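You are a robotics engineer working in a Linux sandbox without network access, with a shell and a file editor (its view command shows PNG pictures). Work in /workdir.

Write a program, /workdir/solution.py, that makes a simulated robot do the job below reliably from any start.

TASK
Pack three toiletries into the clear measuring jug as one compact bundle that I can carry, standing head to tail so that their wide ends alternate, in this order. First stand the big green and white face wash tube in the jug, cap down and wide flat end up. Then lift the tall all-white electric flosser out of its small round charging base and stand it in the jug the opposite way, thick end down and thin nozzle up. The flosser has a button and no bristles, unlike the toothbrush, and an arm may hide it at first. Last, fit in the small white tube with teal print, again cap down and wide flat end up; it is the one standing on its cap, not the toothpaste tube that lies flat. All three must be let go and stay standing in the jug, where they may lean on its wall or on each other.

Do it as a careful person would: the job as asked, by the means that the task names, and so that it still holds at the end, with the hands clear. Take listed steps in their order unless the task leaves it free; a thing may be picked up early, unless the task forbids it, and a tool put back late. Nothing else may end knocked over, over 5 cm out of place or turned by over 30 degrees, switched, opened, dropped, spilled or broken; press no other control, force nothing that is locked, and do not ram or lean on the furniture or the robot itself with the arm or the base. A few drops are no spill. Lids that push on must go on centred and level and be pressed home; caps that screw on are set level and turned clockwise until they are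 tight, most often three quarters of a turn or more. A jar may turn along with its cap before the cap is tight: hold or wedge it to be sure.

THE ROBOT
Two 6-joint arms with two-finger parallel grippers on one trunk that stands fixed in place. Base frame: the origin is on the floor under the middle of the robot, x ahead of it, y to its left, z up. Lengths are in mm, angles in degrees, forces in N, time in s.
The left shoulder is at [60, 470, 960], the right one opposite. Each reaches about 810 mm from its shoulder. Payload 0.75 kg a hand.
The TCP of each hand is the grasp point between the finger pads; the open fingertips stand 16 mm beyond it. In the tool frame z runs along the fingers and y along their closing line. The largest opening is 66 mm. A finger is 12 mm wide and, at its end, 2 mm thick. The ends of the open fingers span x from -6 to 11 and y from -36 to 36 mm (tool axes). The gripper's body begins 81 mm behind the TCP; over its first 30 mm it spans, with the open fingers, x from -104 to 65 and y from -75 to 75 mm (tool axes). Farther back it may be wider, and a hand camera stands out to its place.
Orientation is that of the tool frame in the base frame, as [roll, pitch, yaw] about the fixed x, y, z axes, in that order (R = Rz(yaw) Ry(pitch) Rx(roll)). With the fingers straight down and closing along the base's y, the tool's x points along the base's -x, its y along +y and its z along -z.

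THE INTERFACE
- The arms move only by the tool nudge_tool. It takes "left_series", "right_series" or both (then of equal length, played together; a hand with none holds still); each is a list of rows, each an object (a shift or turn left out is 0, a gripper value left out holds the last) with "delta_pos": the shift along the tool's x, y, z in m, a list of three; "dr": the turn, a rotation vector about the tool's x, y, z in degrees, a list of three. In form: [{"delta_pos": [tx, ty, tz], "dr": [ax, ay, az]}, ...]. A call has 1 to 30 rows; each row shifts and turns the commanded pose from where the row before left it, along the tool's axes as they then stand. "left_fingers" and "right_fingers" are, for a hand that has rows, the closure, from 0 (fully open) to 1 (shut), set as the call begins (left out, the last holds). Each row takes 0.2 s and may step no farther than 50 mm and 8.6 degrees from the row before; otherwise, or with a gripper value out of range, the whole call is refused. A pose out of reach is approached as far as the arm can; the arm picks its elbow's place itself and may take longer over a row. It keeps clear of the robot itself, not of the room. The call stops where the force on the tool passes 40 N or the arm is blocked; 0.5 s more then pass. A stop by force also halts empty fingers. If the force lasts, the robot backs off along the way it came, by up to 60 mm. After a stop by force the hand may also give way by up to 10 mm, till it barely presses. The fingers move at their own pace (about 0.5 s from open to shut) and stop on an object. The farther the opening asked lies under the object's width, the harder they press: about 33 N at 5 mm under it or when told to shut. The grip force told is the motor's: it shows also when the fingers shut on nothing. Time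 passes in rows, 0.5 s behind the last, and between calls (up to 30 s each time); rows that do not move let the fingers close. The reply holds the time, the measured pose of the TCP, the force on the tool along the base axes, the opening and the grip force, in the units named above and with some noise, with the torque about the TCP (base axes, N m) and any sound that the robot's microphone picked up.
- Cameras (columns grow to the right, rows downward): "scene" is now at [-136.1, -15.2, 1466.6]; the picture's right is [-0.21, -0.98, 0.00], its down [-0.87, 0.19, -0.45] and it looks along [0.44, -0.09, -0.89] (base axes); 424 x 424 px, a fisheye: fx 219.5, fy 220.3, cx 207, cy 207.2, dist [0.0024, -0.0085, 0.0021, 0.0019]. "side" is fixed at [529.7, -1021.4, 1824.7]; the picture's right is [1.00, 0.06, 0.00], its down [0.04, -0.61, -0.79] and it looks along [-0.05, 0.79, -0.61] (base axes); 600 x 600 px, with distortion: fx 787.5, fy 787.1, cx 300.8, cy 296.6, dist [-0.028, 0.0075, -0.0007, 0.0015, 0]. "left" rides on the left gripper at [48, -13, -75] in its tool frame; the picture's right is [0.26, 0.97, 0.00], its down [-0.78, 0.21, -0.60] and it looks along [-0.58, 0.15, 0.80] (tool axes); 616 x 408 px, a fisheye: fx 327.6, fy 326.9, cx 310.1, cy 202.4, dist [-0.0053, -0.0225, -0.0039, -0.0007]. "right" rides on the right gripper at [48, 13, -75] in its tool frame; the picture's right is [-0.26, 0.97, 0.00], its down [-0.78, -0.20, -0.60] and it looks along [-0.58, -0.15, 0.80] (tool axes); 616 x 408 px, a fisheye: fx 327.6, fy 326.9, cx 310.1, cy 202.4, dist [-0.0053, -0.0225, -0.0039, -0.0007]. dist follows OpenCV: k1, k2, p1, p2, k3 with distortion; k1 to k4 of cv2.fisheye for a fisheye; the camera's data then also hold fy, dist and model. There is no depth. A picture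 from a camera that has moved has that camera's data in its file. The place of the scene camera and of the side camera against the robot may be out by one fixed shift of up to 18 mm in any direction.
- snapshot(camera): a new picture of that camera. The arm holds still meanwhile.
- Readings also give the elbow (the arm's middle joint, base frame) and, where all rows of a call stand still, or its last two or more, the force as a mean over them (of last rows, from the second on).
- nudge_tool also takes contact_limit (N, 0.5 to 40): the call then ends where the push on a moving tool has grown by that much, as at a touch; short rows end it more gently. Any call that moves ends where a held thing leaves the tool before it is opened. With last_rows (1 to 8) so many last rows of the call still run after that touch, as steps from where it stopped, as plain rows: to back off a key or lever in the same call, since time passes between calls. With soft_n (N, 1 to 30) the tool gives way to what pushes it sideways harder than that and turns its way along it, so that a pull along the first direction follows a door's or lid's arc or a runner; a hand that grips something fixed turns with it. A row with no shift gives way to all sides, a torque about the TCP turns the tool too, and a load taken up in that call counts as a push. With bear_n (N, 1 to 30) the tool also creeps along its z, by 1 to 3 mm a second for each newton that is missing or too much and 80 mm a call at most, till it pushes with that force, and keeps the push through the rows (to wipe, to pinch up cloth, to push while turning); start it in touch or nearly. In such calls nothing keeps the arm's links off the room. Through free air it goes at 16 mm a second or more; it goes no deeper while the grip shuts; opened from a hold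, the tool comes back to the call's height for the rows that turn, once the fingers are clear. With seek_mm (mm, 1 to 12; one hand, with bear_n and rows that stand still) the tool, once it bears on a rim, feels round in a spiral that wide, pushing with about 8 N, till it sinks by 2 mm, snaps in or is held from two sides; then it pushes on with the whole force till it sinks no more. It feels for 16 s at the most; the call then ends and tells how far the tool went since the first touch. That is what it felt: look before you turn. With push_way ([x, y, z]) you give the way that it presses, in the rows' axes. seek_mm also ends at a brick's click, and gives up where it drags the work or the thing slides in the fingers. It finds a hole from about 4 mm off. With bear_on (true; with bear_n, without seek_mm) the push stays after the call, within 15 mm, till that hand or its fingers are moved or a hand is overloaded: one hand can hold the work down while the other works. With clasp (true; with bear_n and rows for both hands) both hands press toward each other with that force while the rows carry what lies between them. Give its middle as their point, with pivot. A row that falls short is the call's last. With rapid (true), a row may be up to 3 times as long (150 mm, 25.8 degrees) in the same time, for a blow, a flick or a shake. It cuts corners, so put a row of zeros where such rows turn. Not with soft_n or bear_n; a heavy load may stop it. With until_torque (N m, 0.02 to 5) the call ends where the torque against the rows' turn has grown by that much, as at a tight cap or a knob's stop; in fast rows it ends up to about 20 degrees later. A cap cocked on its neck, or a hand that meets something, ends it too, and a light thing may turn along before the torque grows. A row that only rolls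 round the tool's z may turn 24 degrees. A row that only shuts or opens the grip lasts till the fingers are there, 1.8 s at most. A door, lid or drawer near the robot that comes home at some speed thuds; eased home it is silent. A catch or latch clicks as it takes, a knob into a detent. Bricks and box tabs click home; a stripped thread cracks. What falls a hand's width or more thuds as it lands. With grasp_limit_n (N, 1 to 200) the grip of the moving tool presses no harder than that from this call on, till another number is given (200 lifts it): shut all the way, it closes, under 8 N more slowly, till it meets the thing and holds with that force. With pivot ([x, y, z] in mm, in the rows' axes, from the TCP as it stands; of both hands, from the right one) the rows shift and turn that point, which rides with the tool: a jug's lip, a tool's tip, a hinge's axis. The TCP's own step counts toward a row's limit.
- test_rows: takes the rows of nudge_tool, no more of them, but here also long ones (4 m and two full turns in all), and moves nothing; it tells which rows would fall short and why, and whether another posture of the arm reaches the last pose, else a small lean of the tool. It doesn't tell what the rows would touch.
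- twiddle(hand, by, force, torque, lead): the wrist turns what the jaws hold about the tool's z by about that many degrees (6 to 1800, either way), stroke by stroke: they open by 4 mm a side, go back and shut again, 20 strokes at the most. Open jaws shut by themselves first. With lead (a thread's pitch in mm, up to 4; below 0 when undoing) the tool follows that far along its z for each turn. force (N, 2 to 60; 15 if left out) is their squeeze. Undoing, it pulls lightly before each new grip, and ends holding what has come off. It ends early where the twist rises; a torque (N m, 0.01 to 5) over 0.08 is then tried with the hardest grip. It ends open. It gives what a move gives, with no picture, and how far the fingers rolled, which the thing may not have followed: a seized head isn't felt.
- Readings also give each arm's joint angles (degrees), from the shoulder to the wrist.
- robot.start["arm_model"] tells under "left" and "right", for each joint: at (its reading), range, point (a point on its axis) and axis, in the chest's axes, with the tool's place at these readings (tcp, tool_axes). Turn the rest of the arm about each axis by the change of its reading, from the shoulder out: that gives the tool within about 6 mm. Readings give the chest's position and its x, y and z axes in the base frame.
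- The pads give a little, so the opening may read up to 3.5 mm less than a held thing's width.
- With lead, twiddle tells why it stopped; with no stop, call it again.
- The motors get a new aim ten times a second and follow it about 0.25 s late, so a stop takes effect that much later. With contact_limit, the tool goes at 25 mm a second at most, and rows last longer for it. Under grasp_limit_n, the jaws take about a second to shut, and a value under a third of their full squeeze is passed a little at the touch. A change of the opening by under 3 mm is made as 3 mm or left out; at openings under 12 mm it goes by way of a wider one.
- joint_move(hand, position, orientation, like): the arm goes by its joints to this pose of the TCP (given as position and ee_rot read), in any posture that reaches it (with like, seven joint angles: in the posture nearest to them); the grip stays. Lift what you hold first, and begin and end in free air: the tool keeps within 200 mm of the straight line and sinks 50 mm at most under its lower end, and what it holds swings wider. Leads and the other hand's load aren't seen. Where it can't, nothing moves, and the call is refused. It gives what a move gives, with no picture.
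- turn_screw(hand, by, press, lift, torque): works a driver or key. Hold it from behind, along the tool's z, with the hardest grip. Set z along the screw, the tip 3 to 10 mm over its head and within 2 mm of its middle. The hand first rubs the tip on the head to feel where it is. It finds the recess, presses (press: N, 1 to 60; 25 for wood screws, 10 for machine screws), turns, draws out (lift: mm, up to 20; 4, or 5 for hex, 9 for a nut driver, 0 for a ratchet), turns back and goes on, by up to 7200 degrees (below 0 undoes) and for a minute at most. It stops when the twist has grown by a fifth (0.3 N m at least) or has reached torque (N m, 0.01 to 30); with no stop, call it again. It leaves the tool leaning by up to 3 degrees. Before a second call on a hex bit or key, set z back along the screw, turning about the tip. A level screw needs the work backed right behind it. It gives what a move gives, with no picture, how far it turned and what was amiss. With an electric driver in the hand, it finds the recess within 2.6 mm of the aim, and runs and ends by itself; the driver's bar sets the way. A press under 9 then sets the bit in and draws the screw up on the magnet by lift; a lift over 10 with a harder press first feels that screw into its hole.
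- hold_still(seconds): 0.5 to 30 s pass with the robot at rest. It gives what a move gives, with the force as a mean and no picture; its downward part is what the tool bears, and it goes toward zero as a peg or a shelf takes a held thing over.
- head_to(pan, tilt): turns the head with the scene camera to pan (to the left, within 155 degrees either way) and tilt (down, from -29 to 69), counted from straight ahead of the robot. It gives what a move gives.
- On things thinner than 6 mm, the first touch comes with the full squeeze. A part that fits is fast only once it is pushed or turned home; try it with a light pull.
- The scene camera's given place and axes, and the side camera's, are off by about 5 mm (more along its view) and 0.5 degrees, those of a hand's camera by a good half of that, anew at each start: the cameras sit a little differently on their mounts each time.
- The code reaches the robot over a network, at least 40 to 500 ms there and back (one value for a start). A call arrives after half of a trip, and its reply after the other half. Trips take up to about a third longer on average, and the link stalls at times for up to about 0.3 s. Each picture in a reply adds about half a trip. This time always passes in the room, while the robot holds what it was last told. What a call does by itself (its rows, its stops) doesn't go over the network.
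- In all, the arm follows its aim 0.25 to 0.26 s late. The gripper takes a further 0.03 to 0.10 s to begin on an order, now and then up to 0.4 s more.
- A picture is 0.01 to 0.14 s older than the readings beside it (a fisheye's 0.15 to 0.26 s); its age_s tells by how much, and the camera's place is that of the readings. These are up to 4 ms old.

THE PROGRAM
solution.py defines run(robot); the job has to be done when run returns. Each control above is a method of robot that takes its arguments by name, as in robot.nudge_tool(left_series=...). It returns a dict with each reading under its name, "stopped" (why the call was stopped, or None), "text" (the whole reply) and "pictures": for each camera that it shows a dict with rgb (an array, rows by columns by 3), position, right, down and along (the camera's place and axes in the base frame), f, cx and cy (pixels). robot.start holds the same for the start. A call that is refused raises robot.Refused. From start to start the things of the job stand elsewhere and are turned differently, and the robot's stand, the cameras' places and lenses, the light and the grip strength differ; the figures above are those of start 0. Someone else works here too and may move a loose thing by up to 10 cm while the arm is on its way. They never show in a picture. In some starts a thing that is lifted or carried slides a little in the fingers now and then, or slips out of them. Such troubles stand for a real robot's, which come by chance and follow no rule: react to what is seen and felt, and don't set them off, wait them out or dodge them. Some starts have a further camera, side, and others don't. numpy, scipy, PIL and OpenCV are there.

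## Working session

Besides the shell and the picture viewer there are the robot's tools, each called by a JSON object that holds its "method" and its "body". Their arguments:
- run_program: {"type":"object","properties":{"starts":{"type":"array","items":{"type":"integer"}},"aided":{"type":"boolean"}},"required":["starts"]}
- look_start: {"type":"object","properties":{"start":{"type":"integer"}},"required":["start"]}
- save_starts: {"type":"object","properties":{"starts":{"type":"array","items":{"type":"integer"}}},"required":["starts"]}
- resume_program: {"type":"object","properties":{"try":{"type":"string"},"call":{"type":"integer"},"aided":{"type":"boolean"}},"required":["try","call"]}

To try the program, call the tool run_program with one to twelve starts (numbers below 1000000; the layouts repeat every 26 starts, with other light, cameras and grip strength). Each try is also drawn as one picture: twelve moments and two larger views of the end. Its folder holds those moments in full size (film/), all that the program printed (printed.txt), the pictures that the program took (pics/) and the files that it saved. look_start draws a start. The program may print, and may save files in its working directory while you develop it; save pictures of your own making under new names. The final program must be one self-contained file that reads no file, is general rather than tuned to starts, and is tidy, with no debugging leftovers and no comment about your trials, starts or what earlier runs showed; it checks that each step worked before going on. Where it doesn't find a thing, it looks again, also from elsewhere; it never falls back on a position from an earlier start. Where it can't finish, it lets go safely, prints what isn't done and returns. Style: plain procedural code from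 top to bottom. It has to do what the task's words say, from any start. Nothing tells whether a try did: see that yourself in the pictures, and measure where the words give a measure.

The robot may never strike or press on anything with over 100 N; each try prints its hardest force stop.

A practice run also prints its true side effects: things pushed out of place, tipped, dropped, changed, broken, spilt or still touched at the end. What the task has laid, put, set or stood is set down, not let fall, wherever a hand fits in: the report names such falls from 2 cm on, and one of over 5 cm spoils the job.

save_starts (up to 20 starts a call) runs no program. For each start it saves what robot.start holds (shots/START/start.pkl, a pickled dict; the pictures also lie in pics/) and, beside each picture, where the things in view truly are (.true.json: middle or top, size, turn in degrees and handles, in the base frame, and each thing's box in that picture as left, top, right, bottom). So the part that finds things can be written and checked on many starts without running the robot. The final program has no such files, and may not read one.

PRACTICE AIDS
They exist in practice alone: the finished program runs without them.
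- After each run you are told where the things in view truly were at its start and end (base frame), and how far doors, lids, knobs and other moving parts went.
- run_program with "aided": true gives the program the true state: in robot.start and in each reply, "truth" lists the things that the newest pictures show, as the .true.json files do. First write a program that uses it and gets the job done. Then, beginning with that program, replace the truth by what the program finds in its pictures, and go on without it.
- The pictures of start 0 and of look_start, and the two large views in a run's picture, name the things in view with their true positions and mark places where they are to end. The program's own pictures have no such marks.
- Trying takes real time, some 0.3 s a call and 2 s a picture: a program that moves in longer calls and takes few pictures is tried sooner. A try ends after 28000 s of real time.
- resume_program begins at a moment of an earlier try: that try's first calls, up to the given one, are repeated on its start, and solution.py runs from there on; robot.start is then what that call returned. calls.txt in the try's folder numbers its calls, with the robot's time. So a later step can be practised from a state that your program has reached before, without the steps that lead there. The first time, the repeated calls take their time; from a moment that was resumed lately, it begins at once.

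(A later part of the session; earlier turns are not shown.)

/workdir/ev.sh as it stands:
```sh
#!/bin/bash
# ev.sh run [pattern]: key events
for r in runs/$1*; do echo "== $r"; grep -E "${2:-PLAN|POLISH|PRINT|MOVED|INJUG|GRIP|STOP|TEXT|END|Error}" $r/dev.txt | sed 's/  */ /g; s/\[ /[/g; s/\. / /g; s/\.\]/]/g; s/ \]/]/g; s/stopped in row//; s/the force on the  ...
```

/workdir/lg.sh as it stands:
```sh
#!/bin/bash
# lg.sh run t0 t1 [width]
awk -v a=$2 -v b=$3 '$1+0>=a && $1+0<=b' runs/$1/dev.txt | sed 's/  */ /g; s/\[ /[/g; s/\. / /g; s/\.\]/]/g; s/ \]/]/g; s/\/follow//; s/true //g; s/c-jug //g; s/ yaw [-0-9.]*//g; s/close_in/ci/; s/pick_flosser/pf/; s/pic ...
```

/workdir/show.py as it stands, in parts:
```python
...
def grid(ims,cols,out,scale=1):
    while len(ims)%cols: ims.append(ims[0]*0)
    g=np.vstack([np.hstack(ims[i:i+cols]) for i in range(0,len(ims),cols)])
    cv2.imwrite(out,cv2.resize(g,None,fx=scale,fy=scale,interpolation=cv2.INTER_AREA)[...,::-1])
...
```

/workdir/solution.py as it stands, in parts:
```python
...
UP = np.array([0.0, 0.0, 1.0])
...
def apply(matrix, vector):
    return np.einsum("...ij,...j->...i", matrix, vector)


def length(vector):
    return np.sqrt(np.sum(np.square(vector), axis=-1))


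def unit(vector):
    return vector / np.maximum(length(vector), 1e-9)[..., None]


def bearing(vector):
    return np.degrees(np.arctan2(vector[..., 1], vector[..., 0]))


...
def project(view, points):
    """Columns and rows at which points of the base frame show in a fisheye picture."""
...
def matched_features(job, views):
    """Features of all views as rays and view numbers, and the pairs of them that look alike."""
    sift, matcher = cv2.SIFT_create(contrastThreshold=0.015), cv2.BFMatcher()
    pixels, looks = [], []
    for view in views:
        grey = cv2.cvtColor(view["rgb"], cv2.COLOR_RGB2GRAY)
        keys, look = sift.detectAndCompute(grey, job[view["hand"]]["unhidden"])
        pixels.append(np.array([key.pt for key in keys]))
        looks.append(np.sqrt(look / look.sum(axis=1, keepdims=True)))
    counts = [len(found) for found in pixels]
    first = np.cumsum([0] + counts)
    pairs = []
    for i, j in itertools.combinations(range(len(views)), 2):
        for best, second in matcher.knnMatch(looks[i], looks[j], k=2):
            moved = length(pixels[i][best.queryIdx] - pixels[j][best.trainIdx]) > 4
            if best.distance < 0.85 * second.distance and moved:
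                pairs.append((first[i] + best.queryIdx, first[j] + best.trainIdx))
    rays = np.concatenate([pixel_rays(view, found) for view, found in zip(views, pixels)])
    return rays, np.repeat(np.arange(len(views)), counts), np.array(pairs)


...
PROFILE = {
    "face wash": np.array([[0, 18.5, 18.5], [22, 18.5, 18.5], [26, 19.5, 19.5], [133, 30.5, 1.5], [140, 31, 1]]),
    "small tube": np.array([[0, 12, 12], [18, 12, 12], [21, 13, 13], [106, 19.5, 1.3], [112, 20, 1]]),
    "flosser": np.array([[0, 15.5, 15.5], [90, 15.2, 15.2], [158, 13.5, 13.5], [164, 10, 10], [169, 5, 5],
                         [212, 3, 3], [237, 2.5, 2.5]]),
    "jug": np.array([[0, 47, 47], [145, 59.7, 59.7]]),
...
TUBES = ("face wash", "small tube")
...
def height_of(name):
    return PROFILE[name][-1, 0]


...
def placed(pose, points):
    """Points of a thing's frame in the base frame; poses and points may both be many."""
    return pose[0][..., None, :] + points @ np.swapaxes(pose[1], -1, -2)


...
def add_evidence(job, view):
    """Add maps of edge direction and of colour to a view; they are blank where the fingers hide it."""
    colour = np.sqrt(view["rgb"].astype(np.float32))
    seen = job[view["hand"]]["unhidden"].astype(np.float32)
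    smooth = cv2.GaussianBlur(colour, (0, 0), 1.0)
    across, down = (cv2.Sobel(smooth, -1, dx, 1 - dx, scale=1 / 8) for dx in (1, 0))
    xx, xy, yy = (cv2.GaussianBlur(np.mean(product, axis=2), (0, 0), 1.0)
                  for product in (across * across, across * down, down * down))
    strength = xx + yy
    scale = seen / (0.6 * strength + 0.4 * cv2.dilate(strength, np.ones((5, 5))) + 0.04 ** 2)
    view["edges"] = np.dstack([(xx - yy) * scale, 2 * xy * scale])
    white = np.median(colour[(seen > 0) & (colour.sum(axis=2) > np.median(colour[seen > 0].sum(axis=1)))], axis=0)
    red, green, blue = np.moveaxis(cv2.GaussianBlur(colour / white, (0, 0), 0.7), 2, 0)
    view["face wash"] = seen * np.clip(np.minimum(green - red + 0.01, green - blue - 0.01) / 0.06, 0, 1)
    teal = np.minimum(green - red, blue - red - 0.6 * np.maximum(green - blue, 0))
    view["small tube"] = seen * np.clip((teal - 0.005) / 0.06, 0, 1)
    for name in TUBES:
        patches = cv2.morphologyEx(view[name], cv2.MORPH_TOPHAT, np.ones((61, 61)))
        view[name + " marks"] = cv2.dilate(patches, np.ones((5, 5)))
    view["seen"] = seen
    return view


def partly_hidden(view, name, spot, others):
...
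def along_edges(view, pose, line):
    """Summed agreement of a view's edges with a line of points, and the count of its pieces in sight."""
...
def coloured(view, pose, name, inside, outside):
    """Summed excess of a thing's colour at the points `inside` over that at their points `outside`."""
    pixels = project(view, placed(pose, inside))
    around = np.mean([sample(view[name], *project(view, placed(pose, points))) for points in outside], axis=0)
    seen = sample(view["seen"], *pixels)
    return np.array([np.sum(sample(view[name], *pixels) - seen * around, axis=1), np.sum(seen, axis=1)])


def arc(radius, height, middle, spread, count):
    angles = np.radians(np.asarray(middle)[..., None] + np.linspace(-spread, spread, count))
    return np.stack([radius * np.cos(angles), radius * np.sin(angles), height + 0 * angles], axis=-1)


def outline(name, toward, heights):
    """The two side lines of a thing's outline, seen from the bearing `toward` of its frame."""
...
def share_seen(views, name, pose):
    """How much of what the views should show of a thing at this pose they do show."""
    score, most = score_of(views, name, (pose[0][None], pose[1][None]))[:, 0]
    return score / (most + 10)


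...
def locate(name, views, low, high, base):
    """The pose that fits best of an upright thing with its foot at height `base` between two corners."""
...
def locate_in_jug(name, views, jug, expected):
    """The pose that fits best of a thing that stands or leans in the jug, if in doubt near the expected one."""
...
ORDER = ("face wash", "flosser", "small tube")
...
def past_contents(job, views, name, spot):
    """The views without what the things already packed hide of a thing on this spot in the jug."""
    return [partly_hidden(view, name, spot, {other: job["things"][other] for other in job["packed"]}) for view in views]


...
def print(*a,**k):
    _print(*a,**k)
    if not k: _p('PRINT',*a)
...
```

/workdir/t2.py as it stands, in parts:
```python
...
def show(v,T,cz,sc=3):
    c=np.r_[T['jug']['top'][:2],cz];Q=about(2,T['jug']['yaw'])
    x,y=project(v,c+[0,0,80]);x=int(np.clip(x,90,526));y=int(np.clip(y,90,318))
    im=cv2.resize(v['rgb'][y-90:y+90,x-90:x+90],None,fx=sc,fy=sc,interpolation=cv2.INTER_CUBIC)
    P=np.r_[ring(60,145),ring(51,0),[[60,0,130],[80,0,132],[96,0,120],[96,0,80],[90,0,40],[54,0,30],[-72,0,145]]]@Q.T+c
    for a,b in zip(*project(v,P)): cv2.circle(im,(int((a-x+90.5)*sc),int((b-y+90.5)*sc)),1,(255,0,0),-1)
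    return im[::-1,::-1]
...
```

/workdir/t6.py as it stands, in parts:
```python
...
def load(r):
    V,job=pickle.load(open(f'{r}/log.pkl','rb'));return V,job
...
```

```bash
cd /workdir && ./ev.sh 021 'PLAN|PRINT|MOVED|INJUG|GRIP|STOP|TEXT|END|Error|FIND|EDGE|CAL' | head -120
```

```text
== runs/021_start0
 67.0 CAL 1920 901.4 [-0.9 0.2 -0.7 2.1 2.5 -5.1 -0.1 0 0 1.1 -0.7 2.9] [-0.3 0.5 -0.4 0.1 2.6 -1.5 0.5 -0 -0 -1.6 1.8 2.1]
 67.0 FIND jug True [372 -139 901] 0.52 err [-6.3 -1] -0
 67.0 FIND face wash True [411 6 901] 0.64 err [-5 -1] -1
 67.0 FIND flosser True [778 315 918] 0.54 err [-0.1 -0.9] 78
 67.0 FIND small tube True [402 -315 901] 0.48 err [-8.4 -1.5] 0
 67.0 PLAN 2.34
 129.0 STOP  6 (right hand): the held thing left the tool; the commanded pose is now the measured one
 129.0 PRINT Setback with the face wash: it has slipped out of the fingers
 191.4 FIND jug True [372 -139 901] 0.52 err [-5.6 -0.6] -0
 191.4 INJUG face wash False [37 143] 0 0.04 -0.0 0.2 0.0 -0.0 -0.1 0.1 | face [47 121] foot 900 tilt 0
 191.4 FIND face wash True [420 -19 901] 0.59 err [-4.9 -2] 1
 191.4 FIND small tube False [402 -315 901] 0.28 err [-8.4 -1.5] 0
 191.4 PLAN 2.29
 245.1 STOP  7 (right hand): the held thing left the tool; the commanded pose is now the measured one
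 245.1 PRINT Setback with the face wash: it has slipped out of the fingers
 307.5 FIND jug True [372 -138 901] 0.57 err [-6.3 -0.3] -0
 307.5 INJUG face wash False [47 119] 0 -0.00 -0.0 -0.0 0.0 -0.0 0.0 -0.0 | face [-49 151] foot 881 tilt 99
 307.5 FIND face wash False [418 -20 901] -0.00 err [89.3 -32.5] -83
 307.5 EDGE 0.0 left [302.8 9.8 919.6 -173.1 111] mid [324.5 12.4 911.9] -173.0
 317.3 EDGE 0.0 left [303.2 9.4 920.3 -172.6 111] mid [324.9 12.3 912.9] -173.0
 351.3 GRIP face wash [-11.1 -0 90.1 11.5] -> [-10.8 0.3 90.2 19.1] 0.43 0.60
 372.6 GRIP face wash [-10.8 0.3 90.2 19.1] -> [-10.6 0.2 91.7 23.2] 0.68 0.54
 390.3 GRIP face wash [-10.6 0.2 91.7 23.2] -> [-15 0.1 85.7 20.6] 0.62 0.53
 452.4 FIND face wash True [421 -22 901] 0.61 err [-5.4 -1.9] 0
 452.4 FIND small tube False [402 -315 901] 0.20 err [-8.4 -1.5] 0
 452.4 PLAN 2.31
 517.0 GRIP face wash [0.8 0 127.3 67.9] -> [-0.4 -0.1 128.5 67.6] 0.47
 522.7 GRIP face wash [-0.4 -0.1 128.5 67.6] -> [0.3 -0.1 128.5 67.1] 0.51
 530.1 GRIP face wash [0.3 -0.1 128.5 67.1] -> [-0.5 -0.1 128.3 67.5] 0.33
 543.3 INJUG face wash True [1 -26] 0 0.52 0.5 0.5 | face [-1 -26] foot 904 tilt 0
 581.2 GRIP flosser [-0.6 -0 182.8 18.7] -> [-0.3 0.3 182.1 17.6] 0.41
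 596.0 GRIP flosser [-0.3 0.3 182.1 17.6] -> [-2.2 0.5 181.4 21.1] 0.47 0.51
 608.6 GRIP flosser [-2.2 0.5 206.6 21.1] -> [1.5 0.6 183.1 22.3] 0.41 0.37
 617.4 GRIP flosser [1.5 0.6 183.1 22.3] -> [2.9 0.8 183 22.1] 0.38 0.45
 621.4 MOVED power flosser [352 -120 1027] -> [352 -123 1023] -102.0 0
 631.0 INJUG face wash True [-2 -27] 1 0.45 0.6 0.3 | face [-1 -26] foot 904 tilt 0
 631.0 INJUG flosser True [-25 14] 0 0.52 0.5 0.5 | flos [-26 15] foot 904 tilt 0
 672.1 MOVED muscle gel tube [401 -294 961] -> [406 -300 956] 124.0 1
 674.7 PRINT Setback with the small tube: it has slid in the fingers
 736.7 FIND jug True [372 -138 901] 0.42 err [-6.2 0.2] 4
 736.7 INJUG face wash True [-2 -27] 0 0.43 0.2 0.1 0.2 0.5 0.6 0.1 | face [-1 -26] foot 904 tilt 0
 736.7 INJUG flosser True [-26 13] 0 0.50 0.2 0.3 0.5 0.5 0.4 0.5 | flos [-26 15] foot 904 tilt 0
 736.7 INJUG small tube False [35 -174] 0 0.23 0.1 0.0 0.1 0.3 0.0 0.0 | smal [27 -163] foot 900 tilt 0
 736.7 FIND small tube True [399 -302 901] 0.30 err [-6.3 -1.4] 1
 736.7 PLAN 1.27
 792.1 GRIP small tube [-1 -0 102.5 57.7] -> [-0.8 0 102.1 58] 0.36
 801.6 GRIP small tube [-0.8 0 102.1 58] -> [0.6 -0.1 103.4 59.9] 0.44
 809.0 GRIP small tube [0.6 -0.1 103.4 59.9] -> [0.7 -0.1 102.4 60] 0.35
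 812.8 MOVED muscle gel tube [397 -114 971] -> [399 -120 960] 104.0 0
 823.4 INJUG face wash True [-2 -27] 1 0.32 0.3 0.3 | face [-1 -25] foot 904 tilt 0
 823.4 INJUG flosser True [-25 13] 1 0.42 0.4 0.4 | flos [-26 14] foot 904 tilt 0
 823.4 INJUG small tube False [18 22] 0 0.15 0.1 0.1 | smal [20 19] foot 904 tilt 0
 830.1 INJUG face wash True [-3 -26] 1 0.44 0.1 0.3 0.5 | face [-1 -25] foot 904 tilt 0
 830.1 INJUG flosser True [-26 14] 1 0.41 0.4 0.4 0.4 | flos [-26 14] foot 904 tilt 0
 830.1 INJUG small tube False [18 23] 0 0.12 0.1 0.1 0.1 | smal [20 19] foot 904 tilt 0
 837.2 INJUG face wash True [-2 -26] 1 0.36 0.2 0.3 0.5 0.1 | face [-1 -25] foot 904 tilt 0
 837.2 INJUG flosser True [-25 14] 0 0.41 0.4 0.4 0.4 0.4 | flos [-26 14] foot 904 tilt 0
 837.2 INJUG small tube False [19 23] 0 0.11 0.1 0.1 0.1 0.1 | smal [20 19] foot 904 tilt 0
 844.7 PRINT Setback with the small tube: the jug is no longer where it was
 903.1 FIND jug True [372 -139 901] 0.46 err [-6.7 0.2] 2
 903.1 INJUG face wash True [-1 -26] 0 0.35 0.0 0.1 0.2 0.3 0.5 0.2 | face [-1 -25] foot 904 tilt 0
 903.1 INJUG flosser True [-25 13] 0 0.49 0.0 0.4 0.4 0.5 0.3 0.6 | flos [-26 14] foot 904 tilt 0
 903.1 INJUG small tube False [18 23] 0 0.18 0.0 0.1 0.2 0.0 0.2 0.2 | smal [20 19] foot 904 tilt 0
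 903.1 FIND small tube False [391 -116 905] 0.14 err [-8.2 4.2] -3
 954.3 FIND small tube False [391 -116 905] 0.10 err [-8.2 4.2] -3
1001.7 FIND small tube False [391 -116 905] 0.14 err [-8.2 4.2] -3
1048.5 FIND small tube False [391 -116 905] 0.19 err [-8.2 4.2] -3
1096.0 PRINT Setback with the small tube: the small tube can't be found on the counter
1151.5 FIND jug True [372 -139 901] 0.48 err [-7 -0.4] 2
1151.5 INJUG face wash True [-1 -26] 0 0.43 0.0 0.2 0.2 0.4 0.6 0.3 | face [-1 -25] foot 904 tilt 0
1151.5 INJUG flosser True [-25 13] 0 0.48 0.0 0.3 0.4 0.5 0.3 0.6 | flos [-26 14] foot 904 tilt 0
1151.5 INJUG small tube False [19 24] 0 0.18 0.0 0.1 0.2 0.0 0.1 0.2 | smal [20 19] foot 904 tilt 0
1151.5 FIND small tube False [391 -116 905] 0.15 err [-8.2 4.2] -3
1202.6 FIND small tube False [391 -116 905] 0.10 err [-8.2 4.2] -3
1250.1 FIND small tube False [391 -116 905] 0.15 err [-8.2 4.2] -3
1296.4 FIND small tube False [391 -116 905] 0.18 err [-8.2 4.2] -3
1343.5 PRINT Setback with the small tube: the small tube can't be found on the counter
1399.3 FIND jug True [373 -139 901] 0.44 err [-6 -0] 2
1399.3 INJUG face wash True [-1 -27] 0 0.47 0.3 0.2 0.2 0.6 0.6 0.1 | face [-1 -25] foot 904 tilt 0
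1399.3 INJUG flosser True [-27 14] 1 0.46 0.2 0.3 0.5 0.4 0.5 0.4 | flos [-26 14] foot 904 tilt 0
1399.3 INJUG small tube False [18 23] 0 0.15 0.2 0.1 0.2 0.0 0.1 0.0 | smal [20 19] foot 904 tilt 0
1399.3 FIND small tube False [391 -116 905] 0.11 err [-8.2 4.2] -3
1449.4 FIND small tube False [391 -116 905] 0.10 err [-8.2 4.2] -3
1496.3 FIND small tube False [391 -116 905] 0.15 err [-8.2 4.2] -3
1542.8 FIND small tube False [391 -116 905] 0.19 err [-8.2 4.2] -3
1590.0 PRINT Setback with the small tube: the small tube can't be found on the counter
1590.0 PRINT Stopping: too many setbacks with the small tube
1600.5 PRINT Not packed: small tube
1600.5 END real 1443
```

View /workdir/runs/021_start0/film.png

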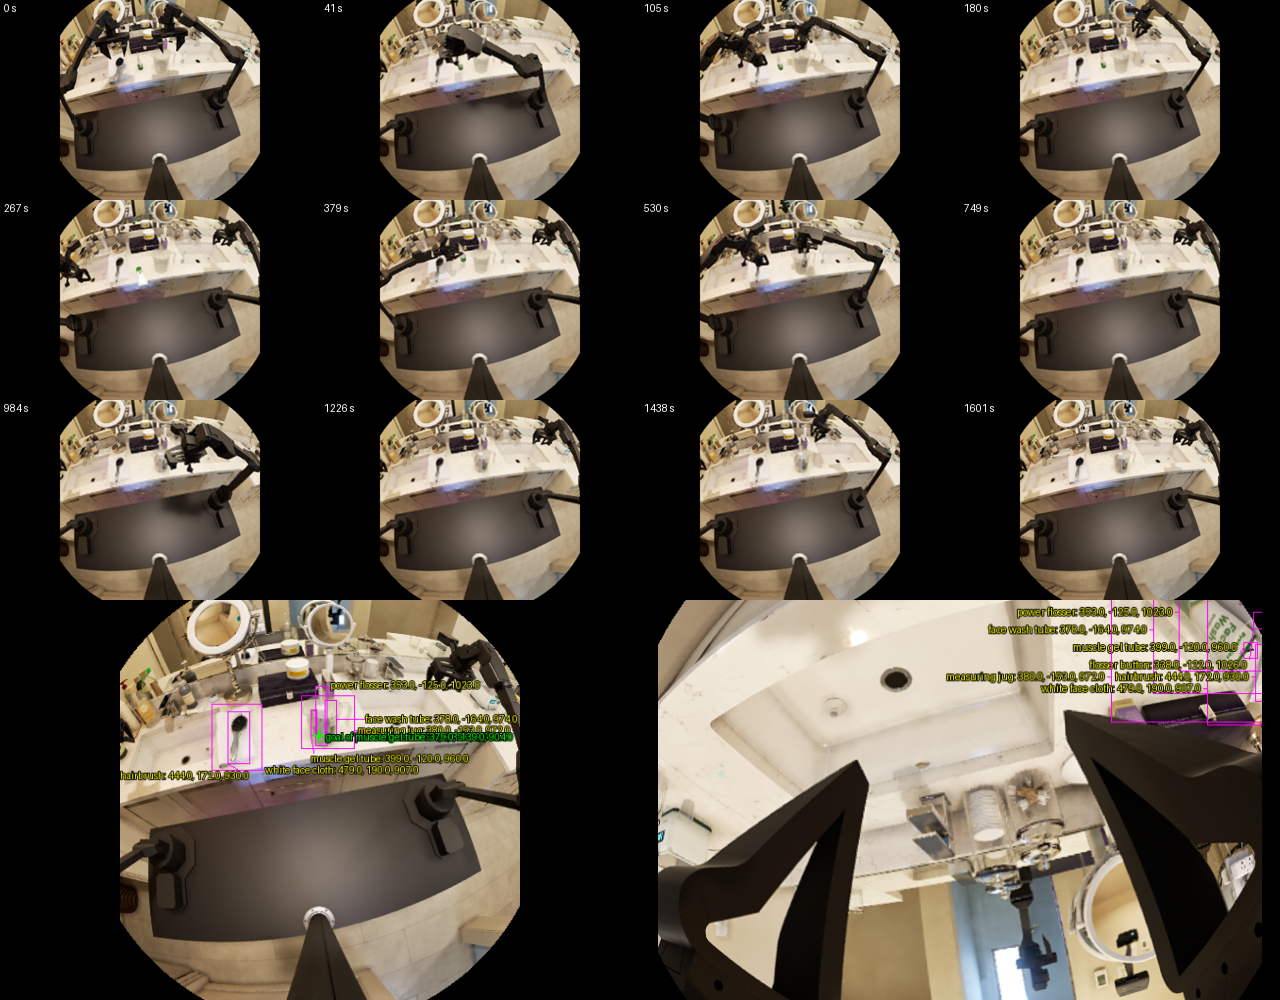

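```bash
cd /workdir && ./lg.sh 021_start0 118 131 210; echo; ./lg.sh 021_start0 236 246 210; echo; ./lg.sh 021_start0 655 676 210; echo; ./lg.sh 021_start0 812 845 150 | grep -v INJUG
```

```text
 118.9 pt/grasp_as_planned/grasp r fingers 44 -> 44.0 0.1
 120.7 _tube/grasp_as_planned/grasp r [391 1 1058 12 60] e [-1 1 2] [-0 0 0] F [13 27 10] op 44.0 q [48 -23 78 52] 
 123.2 _tube/grasp_as_planned/grasp r [410 4 1025 12 60] e [1 -0 -1] [0 0 0] F [2 5 8] op 44.0 q [50 -23 73 52] 
 124.4 pt/grasp_as_planned/grasp r fingers 0 -> 12.7 33.4
 126.4 pt/lift r [409 4 1062 13 61] e [-1 0 -2] [-0 1 -1] F [-16 -28 -14] op 12.7 q [39 -22 82 48] mine [36 143] 938 1 | face [37 145] foot 938 tilt 1
 129.0 STOP  6 (right hand): the held thing left the tool; the commanded pose is now the measured one
 129.0 pi/travel r [429 -47 1135 16 52] e [72 114 -84] [-22 -7 -33] F [-1 2 -0] op 0.0 q [50 -24 74 42] mine [63.7 93.9] 1012 8 | face [47 121] foot 900 tilt 0
 129.0 PRINT Setback with the face wash: it has slipped out of the fingers

 236.1 _tube/grasp_as_planned/grasp r [400 -17 1066 18 64] e [-4 7 7] [-1 -1 -1] F [3 6 8] op 43.8 q [50 -17 78 42] 
 237.9 rasp_as_planned/grasp/settle r [401 -21 1059 17 65] e [-3 3 1] [0 -0 -0] F [1 2 4] op 43.8 q [50 -17 78 42] 
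 239.6 rasp_as_planned/grasp/settle r [403 -23 1058 17 65] e [-1 1 -0] [0 0 0] F [-4 -4 -1] op 43.8 q [50 -16 78 42] 
 241.6 _tube/grasp_as_planned/grasp r [418 -18 1027 17 65] e [-1 2 -0] [0 0 -0] F [-0 2 4] op 43.8 q [53 -16 74 43] 
 242.9 pt/grasp_as_planned/grasp r fingers 0 -> 11.9 32.9
 245.1 STOP  7 (right hand): the held thing left the tool; the commanded pose is now the measured one
 245.1 pt/lift r [418 -19 1071 17 65] e [0 -1 4] [-0 -0 1] F [2 3 2] op 0.0 q [41 -15 83 40] mine [45.7 119.5] 944 0 | face [-49 151] foot 881 tilt 99
 245.1 PRINT Setback with the face wash: it has slipped out of the fingers

 660.2 pt/travel r [395 -300 1056 -56 74] e [0 1 -2] [0 0 0] F [-12 -9 -8] op 65.9 q [89 -16 86 94] 
 661.4 pt/grasp_as_planned/grasp r fingers 44 -> 43.9 0.0
 663.3 _tube/grasp_as_planned/grasp r [397 -304 1037 -56 73] e [-0 2 -2] [0 0 -0] F [10 7 6] op 43.9 q [93 -17 83 94] 
 665.3 _tube/grasp_as_planned/grasp r [404 -313 1004 -56 73] e [1 1 -1] [-0 0 0] F [2 2 6] op 43.9 q [98 -17 76 94] 
 666.6 pt/grasp_as_planned/grasp r fingers 0 -> 8.9 32.7
 668.6 pt/lift r [406 -311 1038 -56 73] e [2 1 -5] [0 0 -0] F [-1 -1 -11] op 2.8 q [92 -17 83 92] mine [34 -173.3] 935 0 | smal [24 -157] foot 917 tilt 8
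 670.8 pt/lift/let_down r [406 -311 1024 -56 74] e [-0 -0 1] [-0 0 -0] F [12 9 5] op 2.8 q [94 -17 80 93] mine [33.6 -173.2] 899 0 | smal [23 -156] foot 903 tilt 8
 672.1 MOVED muscle gel tube [401 -294 961] -> [406 -300 956] 124.0 1
 672.1 pt/lift/let_down r fingers 33 -> 32.8 0.0
 674.7 pt/lift/let_down r [396 -298 1080 -56 73] e [-0 -1 -0] [0 -0 -0] F [-9 -8 -8] op 32.8 q [84 -17 91 93] 
 674.7 PRINT Setback with the small tube: it has slid in the fingers

 812.8 MOVED muscle gel tube [397 -114 971] -> [399 -120 960] 104.0 0
 812.8 pi r fingers 18 -> 17.7 0.0
 815.6 pi r [395 -136 1078 101 61] e [-1 3 7] [1 -1 -1] F [-2 1 -10] op 17.8 q [75 26 78 -67] 
 815.6 inspect PHOTO 81 l
 822.1 inspect/look/travel r [269 -169 1161 22 80] e [-3 -0 7] [-0 -1 0] F [-4 -11 -9] op 17.8 q [73 -6 98 37] 
 823.4 inspect/look r fingers 66 -> 65.6 0.0
 823.4 inspect/look PHOTO 82 r
 823.4 CONFIRM jug [1 -0.2 0] 0.39 err [-6.2 1] 2
 830.1 inspect/look/travel r [328 -214 1152 65 85] e [-0 -0 2] [0 -0 0] F [-8 -5 -8] op 65.6 q [71 2 100 -21] 
 830.1 inspect/look PHOTO 83 r
 830.1 CONFIRM jug [-0.1 -0.9 0] 0.31 err [-6.3 0.1] 2
 837.2 inspect/look/travel l [179 -70 1100 -23 55] e [-2 2 -11] [-1 0 1] F [2 28 -14] op 66.0 q [43 -34 88 66] 
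 837.2 inspect/look PHOTO 84 l
 837.2 CONFIRM jug [-0.6 -0.2 0] 0.32 err [-6.8 -0.1] 2
 844.7 inspect/look/travel r [362 -131 1094 -24 105] e [3 -1 -1] [0 -0 0] F [20 18 12] op 65.6 q [49 14 109 72] 
 844.7 inspect/look PHOTO 85 r
 844.7 PRINT Setback with the small tube: the jug is no longer where it was
```

```bash
cd /workdir && cat crop.py show.py t6.py | head -120
```

```text
import sys;sys.path.insert(0,'/workdir')
from show import *
ims=[]
for a in sys.argv[1:]:
    r,i=a.split(':');V,job=pickle.load(open(f'runs/{r}/log.pkl','rb'));v,m=V[int(i)]
    J=m['things']['jug'][0];x,y=project(v,(J+[0,0,85])[None]);s=328*190/length(v['place']-J-[0,0,85])
    ims.append(np.ascontiguousarray(cv2.resize(cv2.getRectSubPix(v['rgb'],(int(s),int(s)),(float(x[0]),float(y[0]))),(300,300),interpolation=cv2.INTER_CUBIC)[::-1,::-1]))
grid(ims,4,'v/show.png')
import pickle,sys,numpy as np,cv2
exec(open('src/a_base.py').read());exec(open('src/b_cam.py').read());exec(open('src/c_see.py').read())
def draw(v,things,im=None,col=(255,0,0)):
    im=v['rgb'].copy() if im is None else im
    for n,p in things.items():
        P=(p[0][None],p[1][None]);toward=bearing(apply(np.swapaxes(P[1],-1,-2),v['place']-P[0]))
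        L=outline(n,toward,np.linspace(0,height_of(n),20))+[arc(PROFILE[n][0,1],0,0,180,20)]
        if n=='jug': L+=[arc(59.7,145,0,180,30),JUG_HANDLE]
        for l in L:
            x,y=project(v,placed(P,l))
            for a,b in zip(x[0],y[0]): cv2.circle(im,(int(a),int(b)),1,col,-1)
    return im
def grid(ims,cols,out,scale=1):
    while len(ims)%cols: ims.append(ims[0]*0)
    g=np.vstack([np.hstack(ims[i:i+cols]) for i in range(0,len(ims),cols)])
    cv2.imwrite(out,cv2.resize(g,None,fx=scale,fy=scale,interpolation=cv2.INTER_AREA)[...,::-1])
if __name__=='__main__':
    V,job=pickle.load(open(f'runs/{sys.argv[1]}/log.pkl','rb'));a=sys.argv[2:];d='-d' in a;idx=[int(x) for x in a if x!='-d']
    grid([np.ascontiguousarray((draw(V[i][0],V[min(i+1,len(V)-1)][1]['things']) if d else V[i][0]['rgb'])[::-1,::-1]) for i in idx],2,'v/show.png')
# offline tests on logs: python3 t6.py pre|jug|grip runs...
import sys,pickle,glob,numpy as np
src=open('solution.py').read().split('# ===== DEV ONLY')[0] if len(sys.argv)<2 or not sys.argv[1].endswith('0') else open('/tmp/old_sol.py').read().split('# ===== DEV ONLY')[0]
exec(src)
np.set_printoptions(precision=1,suppress=True,linewidth=200)
TN={'face wash':'face wash tube','small tube':'muscle gel tube','flosser':'power flosser','jug':'jug'}
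def load(r):
    V,job=pickle.load(open(f'{r}/log.pkl','rb'));return V,job
def state(job,m):
    job['things']=dict(m['things']);return job
mode=sys.argv[1].rstrip('0')
for r in sorted(x for a in sys.argv[2:] for x in glob.glob(f'runs/{a}*')):
    V,job=load(r);o=''
    for i,(v,m) in enumerate(V):
        w=m['who'];T=m['truth']
        if mode=='pre' and w.startswith('pick_tube') and w.endswith('grasp'):
            state(job,m);P=m['pose'][v['hand']][0];n=min(TUBES,key=lambda n:length(job['things'][n][0][:2]-P[:2]))
            vs=[add_evidence(job,dict(v))];foot=job['things'][n][0];L=job['counter']
            here=locate(n,vs,foot-2,foot+2,L);ar=locate(n,vs,foot-130,foot+130,L)
            rnd=np.random.default_rng(i);fake=[]
            for d in (20,30,50,70,90):
                q=foot+d*about(2,rnd.uniform(0,360))[:,0];h=locate(n,vs,q-2,q+2,L)
                if length(h[0]-q)<12: fake.append(share_seen(vs,n,h))
            o+=f' | {n[0]} {share_seen(vs,n,here):.2f} d{length(here[0]-foot):.0f} ar {share_seen(vs,n,ar):.2f} d{length(ar[0]-foot):.0f} fake {max(fake+[0]):.2f}'
        if mode=='jug' and w=='inspect':
            j=i+1
            while j<len(V) and V[j][1]['who']=='inspect/look': j+=1
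            vs=[add_evidence(job,dict(x)) for x,_ in V[i:j]];state(job,V[j-1][1]);T=V[j-1][1]['truth']
            J=job['things']['jug'][0];inn=[n for n in ORDER if length(job['things'][n][0][:2]-J[:2])<70];n=inn[-1];job['packed']=inn[:-1]
            if n=='flosser': n='small tube';job['packed']=inn;job['things'][n]=(J+np.r_[-(job['things']['flosser'][0]+job['things']['face wash'][0]-2*J)[:2],4],np.eye(3));tag='ABS'
            elif n=='face wash': continue
            else: tag='pre'
            e=job['things'][n];p=locate_in_jug(n,past_contents(job,vs,n,e[0]),J,e);pv=past_contents(job,vs,n,p[0])
            err=(p[0]+p[1][:,2]*56-J)[:2]-(np.array(T[TN[n]]['centre'][:2])-T['jug']['top'][:2])
            o+=f' | {tag} {share_seen(pv,n,p):.2f} '+' '.join(f'{share_seen([x],n,p):.2f}' for x in pv)+(f' err {length(err):.0f} #{i}' if tag=='pre' else '')
        if mode=='grip' and w.startswith('put_in'):
            h=OTHER[v['hand']];g=m['grip'][h]
            if g[0]!='flosser': continue
            state(job,m);job['packed']=['face wash'];job['plans']={g[0]:np.zeros((1,11))};S=stance_of(m['pose'][h]);stance_now=lambda job,hand:S
            job[h]['grip']=(g[0],np.array([0,0,185.]),V[i-1][1]['pose'][h] and g[2]);vv=add_evidence(job,dict(v));measure_grip(job,h,vv)
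            f,ax=held_pose(S,job[h]['grip']);t=T[TN[g[0]]]
            err=(f+ax[:,2]*118.5-job['things']['jug'][0])-(np.array(t['centre'])-T['jug']['top']+[0,0,4])
            o+=f" | z{job[h]['grip'][1][2]:.0f} {share_seen([vv],g[0],(f,ax)):.2f} e{err.round()}".replace('. ',' ').replace('  ',' ')
    print(r[5:],o,flush=True)
```

```bash
cd /workdir && OMP_NUM_THREADS=1 python3 crop.py 021_start0:81 021_start0:82 021_start0:83 021_start0:84 021_start0:85 021_start0:86 021_start0:87 021_start0:88 021_start0:89 021_start0:90 021_start0:91 021_start0:80
```

```text
(no output)
```

View /workdir/v/show.png

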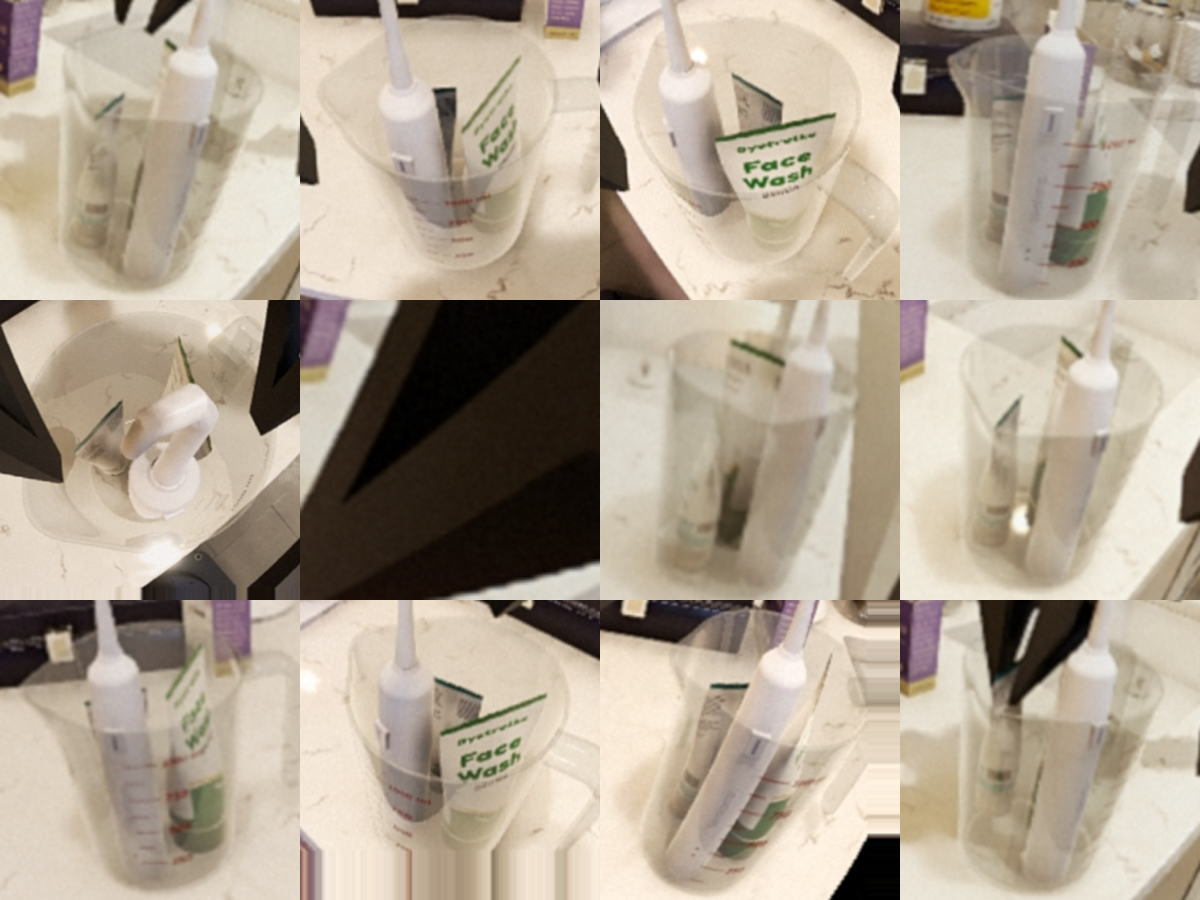

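```bash
cd /workdir && cat > t8.py <<'EOF'
# overlay + score parts: python3 t8.py run name idx...
import sys,pickle,numpy as np,cv2
exec(open('solution.py').read().split('# ===== DEV ONLY')[0])
from show import draw,grid
np.set_printoptions(precision=1,suppress=True,linewidth=200)
r,n=sys.argv[1:3];idx=[int(x) for x in sys.argv[3:]]
V,job=pickle.load(open(f'runs/{r}/log.pkl','rb'))
TN={'face wash':'face wash tube','small tube':'muscle gel tube','flosser':'power flosser','jug':'jug'}
ims=[]
for i in idx:
    v,m=V[i];v=add_evidence(job,dict(v));T=m['truth'];job['things']=dict(m['things']);J=job['things']['jug'][0]
    job['packed']=[o for o in ORDER if o!=n and length(job['things'][o][0][:2]-J[:2])<70]
    e=job['things'][n];t=T[TN[n]]
    p=locate_in_jug(n,past_contents(job,[v],n,e[0]),J,e) if length(e[0][:2]-J[:2])<70 else e
    p=e
    pv=past_contents(job,[v],n,p[0])[0];P=(p[0][None],p[1][None])
    eye=apply(np.swapaxes(P[1],-1,-2),v['place']-P[0]);toward=bearing(eye);top=height_of(n)
    L=outline(n,toward,np.linspace(4,top-8,13));half=PROFILE[n][-1,1]
    strip=np.outer(np.linspace(2-half,half-2,12),[1,0,0])+(top-2.5)*UP
    across=6*unit(np.cross(eye-top*UP,[1,0,0]))[:,None];ends=strip[[0,-1]]
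    print(i,v['hand'],'tow',toward.round(),'share %.2f'%share_seen([pv],n,p),'sides',*[along_edges(pv,P,l)[:,0] for l in L],'strip',along_edges(pv,P,strip[::2])[:,0],'foot',along_edges(pv,P,arc(12,0,toward,70,5))[:,0],'col',2*coloured(pv,P,n,strip,[strip+across,strip-across])[:,0],'ends',2*coloured(pv,P,n,ends,[ends+[[-5,0,0],[5,0,0]]])[:,0])
    x,y=project(v,(p[0]+[0,0,65])[None]);s=328*150/length(v['place']-p[0]-[0,0,65]);k=300/s
    def cr(im): return np.ascontiguousarray(cv2.resize(cv2.getRectSubPix(im,(int(s),int(s)),(float(x[0]),float(y[0]))),(300,300),interpolation=cv2.INTER_CUBIC))
    a=cr(v['rgb']);k=300/int(s)
    for l in L+[strip[None]]:
        cx,cy=project(v,placed(P,l))
        for u,w in zip(cx[0],cy[0]): cv2.circle(a,(int((u-x[0])*k+150),int((w-y[0])*k+150)),1,(255,0,0),-1)
    b=cr(np.uint8(np.dstack([pv['seen']*60,pv[n]*255,pv[n]*255])))
    ims+=[a[::-1,::-1].copy(),b[::-1,::-1].copy()]
grid(ims,4,'v/show.png')
EOF
OMP_NUM_THREADS=1 python3 t8.py 021_start0 'small tube' 81 82 83 84 85 90
```

```text
81 left tow [27.] share 0.14 sides [3.6 9.9] [1.7 7.7] strip [1.7 2.6] foot [1.6 2.8] col [ 0. 24.] ends [0. 4.]
82 right tow [98.] share 0.14 sides [1.6 5.8] [0. 0.] strip [0.4 0.9] foot [0. 0.] col [1.  4.8] ends [0.3 2. ]
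83 right tow [134.] share 0.06 sides [-0.1  1.3] [0.3 5. ] strip [2.5 4.5] foot [0. 0.] col [ 0. 24.] ends [0. 4.]
84 left tow [67.] share 0.06 sides [0. 0.] [0.4 9.9] strip [1.1 2.4] foot [0.7 1.4] col [ 0. 14.] ends [0. 2.]
85 right tow [67.] share 0.05 sides [2.8 6.4] [-0.1  3.7] strip [0.5 5. ] foot [-0.2  4. ] col [ 0. 24.] ends [0. 4.]
90 right tow [117.] share 0.18 sides [-0.   1.4] [0. 0.] strip [1.8 3.5] foot [-0.1  0.8] col [ 4.1 16. ] ends [0.4 2. ]
```

View /workdir/v/show.png

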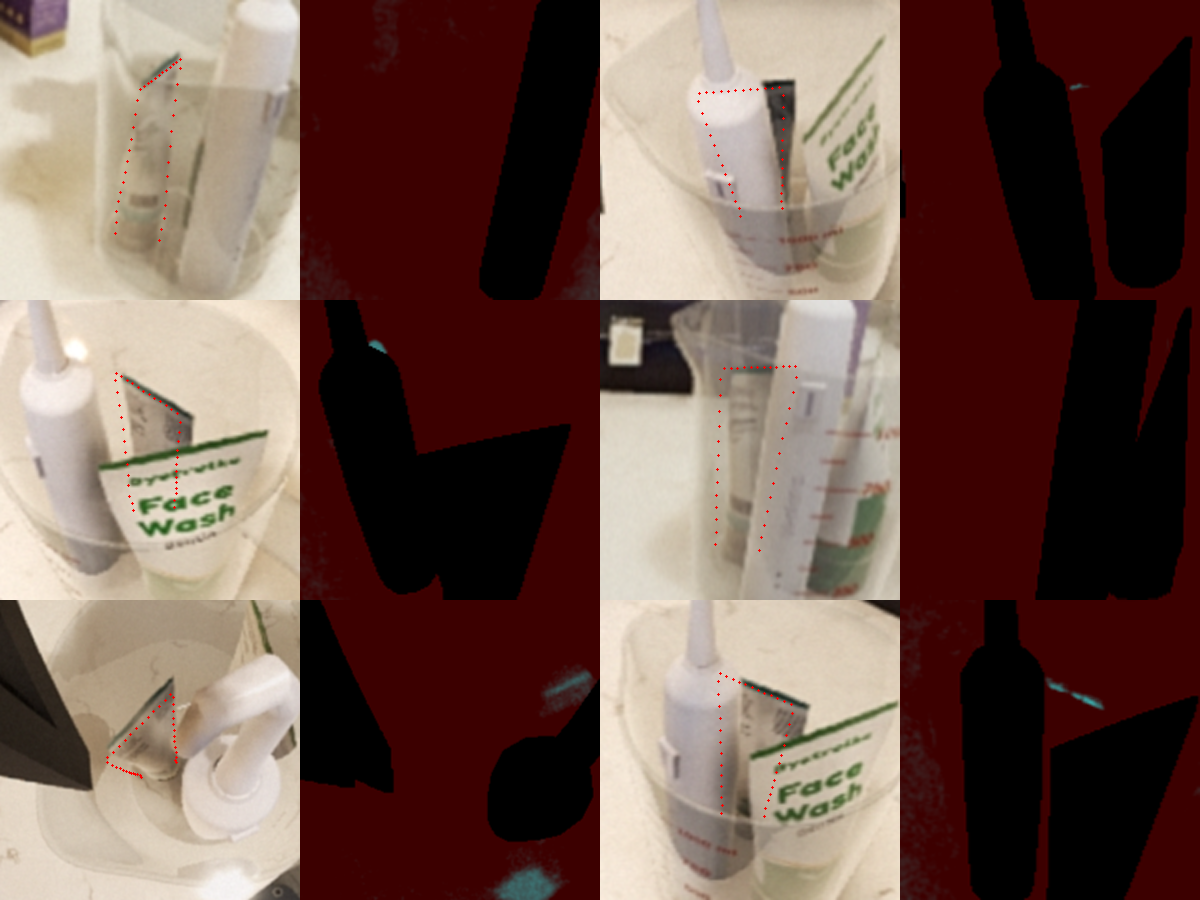

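```bash
cd /workdir && cat > t9.py <<'EOF'
import sys,pickle,numpy as np,cv2
exec(open('solution.py').read().split('# ===== DEV ONLY')[0])
np.set_printoptions(precision=2,suppress=True,linewidth=200)
V,job=pickle.load(open('runs/021_start0/log.pkl','rb'));n='small tube'
for i in [81,83,84,85,90]+[k for k,(v,m) in enumerate(V) if m['who'].startswith('pick_tube') and m['clock']>640][:2]:
    v,m=V[i];p=m['things'][n];P=(p[0][None],p[1][None]);top=112
    colour=np.sqrt(v['rgb'].astype(np.float32));seen=job[v['hand']]['unhidden']
    white=np.median(colour[(seen>0)&(colour.sum(axis=2)>np.median(colour[seen>0].sum(axis=1)))],axis=0)
    x,y=project(v,placed(P,np.array([[0,0,top-2.5]])));x,y=int(x[0,0]),int(y[0,0])
    print(i,m['who'],'white',white**2)
    col=v['rgb'][y-7:y+8,x].astype(int);k=np.argmin(col.sum(1))
    print('   ',*[str(tuple(int(q) for q in c)).replace(' ','') for c in v['rgb'][y-7+k-4:y-7+k+5,x]])
    c=colour[y-7+k-4:y-7+k+5,x]/white;print('    g-r',c[:,1]-c[:,0],'b-r',c[:,2]-c[:,0])
EOF
OMP_NUM_THREADS=1 python3 t9.py
```

```text
81 inspect white [217. 208. 191.]
    (165,158,144) (147,144,131) (117,122,109) (94,103,89) (95,103,86) (125,128,109) (155,152,131) (178,170,147) (192,181,158)
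    g-r [-0.    0.01  0.03  0.05  0.04  0.03  0.01 -0.   -0.01] b-r [-0.    0.01  0.02  0.02  0.01 -0.   -0.02 -0.03 -0.03]
83 inspect/look white [233. 218. 200.]
    (177,161,141) (165,154,134) (129,127,109) (89,96,80) (76,86,71) (110,115,97) (164,160,141) (215,204,184) (231,214,193)
    g-r [-0.01 -0.    0.02  0.05  0.06  0.04  0.02  0.01 -0.  ] b-r [-0.03 -0.02 -0.01  0.01  0.02  0.01  0.   -0.   -0.01]
84 inspect/look white [215. 207. 197.]
    (127,117,103) (115,108,95) (91,89,78) (76,78,69) (73,77,71) (87,87,82) (103,96,92) (115,106,102) (121,111,107)
    g-r [-0.02 -0.01  0.01  0.02  0.03  0.01 -0.01 -0.02 -0.02] b-r [-0.05 -0.04 -0.02 -0.    0.02  0.01 -0.01 -0.01 -0.01]
85 inspect/look white [221. 207. 191.]
    (112,91,71) (127,106,84) (134,115,91) (133,113,90) (133,111,89) (137,117,93) (138,118,94) (139,119,97) (144,124,102)
    g-r [-0.05 -0.04 -0.03 -0.04 -0.04 -0.04 -0.04 -0.03 -0.03] b-r [-0.1  -0.09 -0.09 -0.09 -0.09 -0.09 -0.09 -0.08 -0.08]
90 take_stock/look_around/look white [225. 209. 190.]
    (155,140,121) (148,139,122) (110,111,96) (64,77,63) (39,55,43) (79,89,76) (155,153,138) (211,201,181) (226,211,191)
    g-r [-0.01  0.    0.03  0.07  0.1   0.06  0.03  0.01  0.  ] b-r [-0.03 -0.01  0.01  0.04  0.06  0.04  0.02  0.01  0.  ]
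67 pick_tube/look white [220. 207. 191.]
    (150,160,153) (98,125,119) (46,89,86) (33,82,77) (34,79,74) (66,97,89) (139,152,141) (192,190,177) (220,211,197)
    g-r [0.05 0.11 0.2  0.24 0.22 0.14 0.06 0.02 0.01] b-r [0.07 0.12 0.21 0.25 0.23 0.13 0.06 0.03 0.02]
68 pick_tube/look white [233. 219. 202.]
    (164,167,157) (141,150,140) (114,129,119) (93,113,102) (82,104,94) (78,101,92) (78,101,90) (85,104,94) (99,114,104)
    g-r [0.03 0.05 0.07 0.09 0.1  0.1  0.1  0.09 0.07] b-r [0.04 0.05 0.07 0.08 0.09 0.1  0.09 0.08 0.07]
```

```bash
cd /workdir && ls runs | tr '\n' ' ' && cat > t10.py <<'EOF'
# in-jug evaluation: python3 t10.py solfile runs...   (present / absent shares of the small tube)
import sys,pickle,glob,numpy as np
exec(open(sys.argv[1]).read().split('# ===== DEV ONLY')[0])
np.set_printoptions(precision=2,suppress=True,linewidth=200)
TN={'face wash':'face wash tube','small tube':'muscle gel tube','flosser':'power flosser','jug':'jug'}
for r in sorted(x for a in sys.argv[2:] for x in glob.glob(f'runs/{a}*')):
    V,job=pickle.load(open(f'{r}/log.pkl','rb'));o=''
    vs=[add_evidence(job,dict(v)) for v,m in V if m['who']=='survey'];th=V[len(vs)][1]['things']
    o+=' S '+' '.join(f'{share_seen(vs,n,locate(n,vs,th[n][0]-3,th[n][0]+3,job["counter"])):.2f}' for n in TUBES)
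    for i,(v,m) in enumerate(V):
        w=m['who'];T=m['truth']
        if w=='inspect':
            j=i+1
            while j<len(V) and V[j][1]['who']=='inspect/look': j+=1
            vs=[add_evidence(job,dict(x)) for x,_ in V[i:j]];job['things']=dict(V[j-1][1]['things']);T=V[j-1][1]['truth']
            J=job['things']['jug'][0];inn=[n for n in ORDER if length(job['things'][n][0][:2]-J[:2])<70]
            if not inn: continue
            n=inn[-1];job['packed']=inn[:-1]
            if n=='flosser': n='small tube';job['packed']=inn;job['things'][n]=(J+np.r_[-(job['things']['flosser'][0]+job['things']['face wash'][0]-2*J)[:2],4],np.eye(3));tag='ABS'
            elif n=='face wash': continue
            else: tag='pre';job['things'][n]=m['things'][n]
            vs=vs[:3]
            e=job['things'][n];p=locate_in_jug(n,past_contents(job,vs,n,e[0]),J,e);pv=past_contents(job,vs,n,p[0])
            err=(p[0]+p[1][:,2]*56-J)[:2]-(np.array(T[TN[n]]['centre'][:2])-T['jug']['top'][:2])
            o+=f' | {tag} {share_seen(pv,n,p):.2f} ('+' '.join(f'{share_seen([x],n,p):.2f}' for x in pv)+')'+(f' err {length(err):.0f} #{i}' if tag=='pre' else '')
    print(r[5:],o,flush=True)
EOF
cp solution.py /tmp/a.py
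python3 - <<'EOF'
s=open('/tmp/a.py').read()
old='''    view["small tube"] = seen * np.clip((teal - 0.005) / 0.06, 0, 1)
    for name in TUBES:
        patches = cv2.morphologyEx(view[name], cv2.MORPH_TOPHAT, np.ones((61, 61)))
        view[name + " marks"] = cv2.dilate(patches, np.ones((5, 5)))
'''
new='''    view["small tube"] = seen * np.clip((teal - 0.005) / 0.06, 0, 1)
    red, green, _ = np.moveaxis(smooth / (cv2.morphologyEx(smooth, cv2.MORPH_CLOSE, np.ones((13, 13))) + 0.1), 2, 0)
    greenish_line = seen * np.clip(np.minimum((0.97 - red) / 0.15, (green - red) / 0.04), 0, 1)
    for name in TUBES:
        patches = cv2.morphologyEx(view[name], cv2.MORPH_TOPHAT, np.ones((61, 61)))
        view[name + " marks"] = cv2.dilate(patches, np.ones((5, 5)))
        view[name] = np.maximum(view[name], 0.7 * greenish_line)
'''
assert old in s
open('/tmp/b.py','w').write(s.replace(old,new))
EOF
export OMP_NUM_THREADS=1; (python3 t10.py /tmp/a.py 018 019 020 021 > /tmp/a.txt &  python3 t10.py /tmp/b.py 018 019 020 021 > /tmp/b.txt; wait); cat /tmp/a.txt; echo; cat /tmp/b.txt
```

```text
003_start0 004_start0 005_start19 005_start2 005_start21 006_start1 006_start16 006_start22 006_start3 006_start6 006_start9 007_start3 007_start9 008_start9 009_start9 010_start3 011_start0 011_start3 012_start3 013_start3 014_start3 015_start10 015_start3 016_start10 016_start3 017_start0 017_start10 017_start23 017_start9 018_start0 019_start10 019_start16 019_start2 019_start22 019_start4 019_start9 020_start19 020_start5 020_start7 020_start9 021_start0 Traceback (most recent call last):
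  File "/workdir/t10.py", line 7, in <module>
    V,job=pickle.load(open(f'{r}/log.pkl','rb'));o=''
                      ~~~~^^^^^^^^^^^^^^^^^^^^^
FileNotFoundError: [Errno 2] No such file or directory: 'runs/018_start0/log.pkl'
Traceback (most recent call last):
  File "/workdir/t10.py", line 7, in <module>
    V,job=pickle.load(open(f'{r}/log.pkl','rb'));o=''
                      ~~~~^^^^^^^^^^^^^^^^^^^^^
FileNotFoundError: [Errno 2] No such file or directory: 'runs/018_start0/log.pkl'
```

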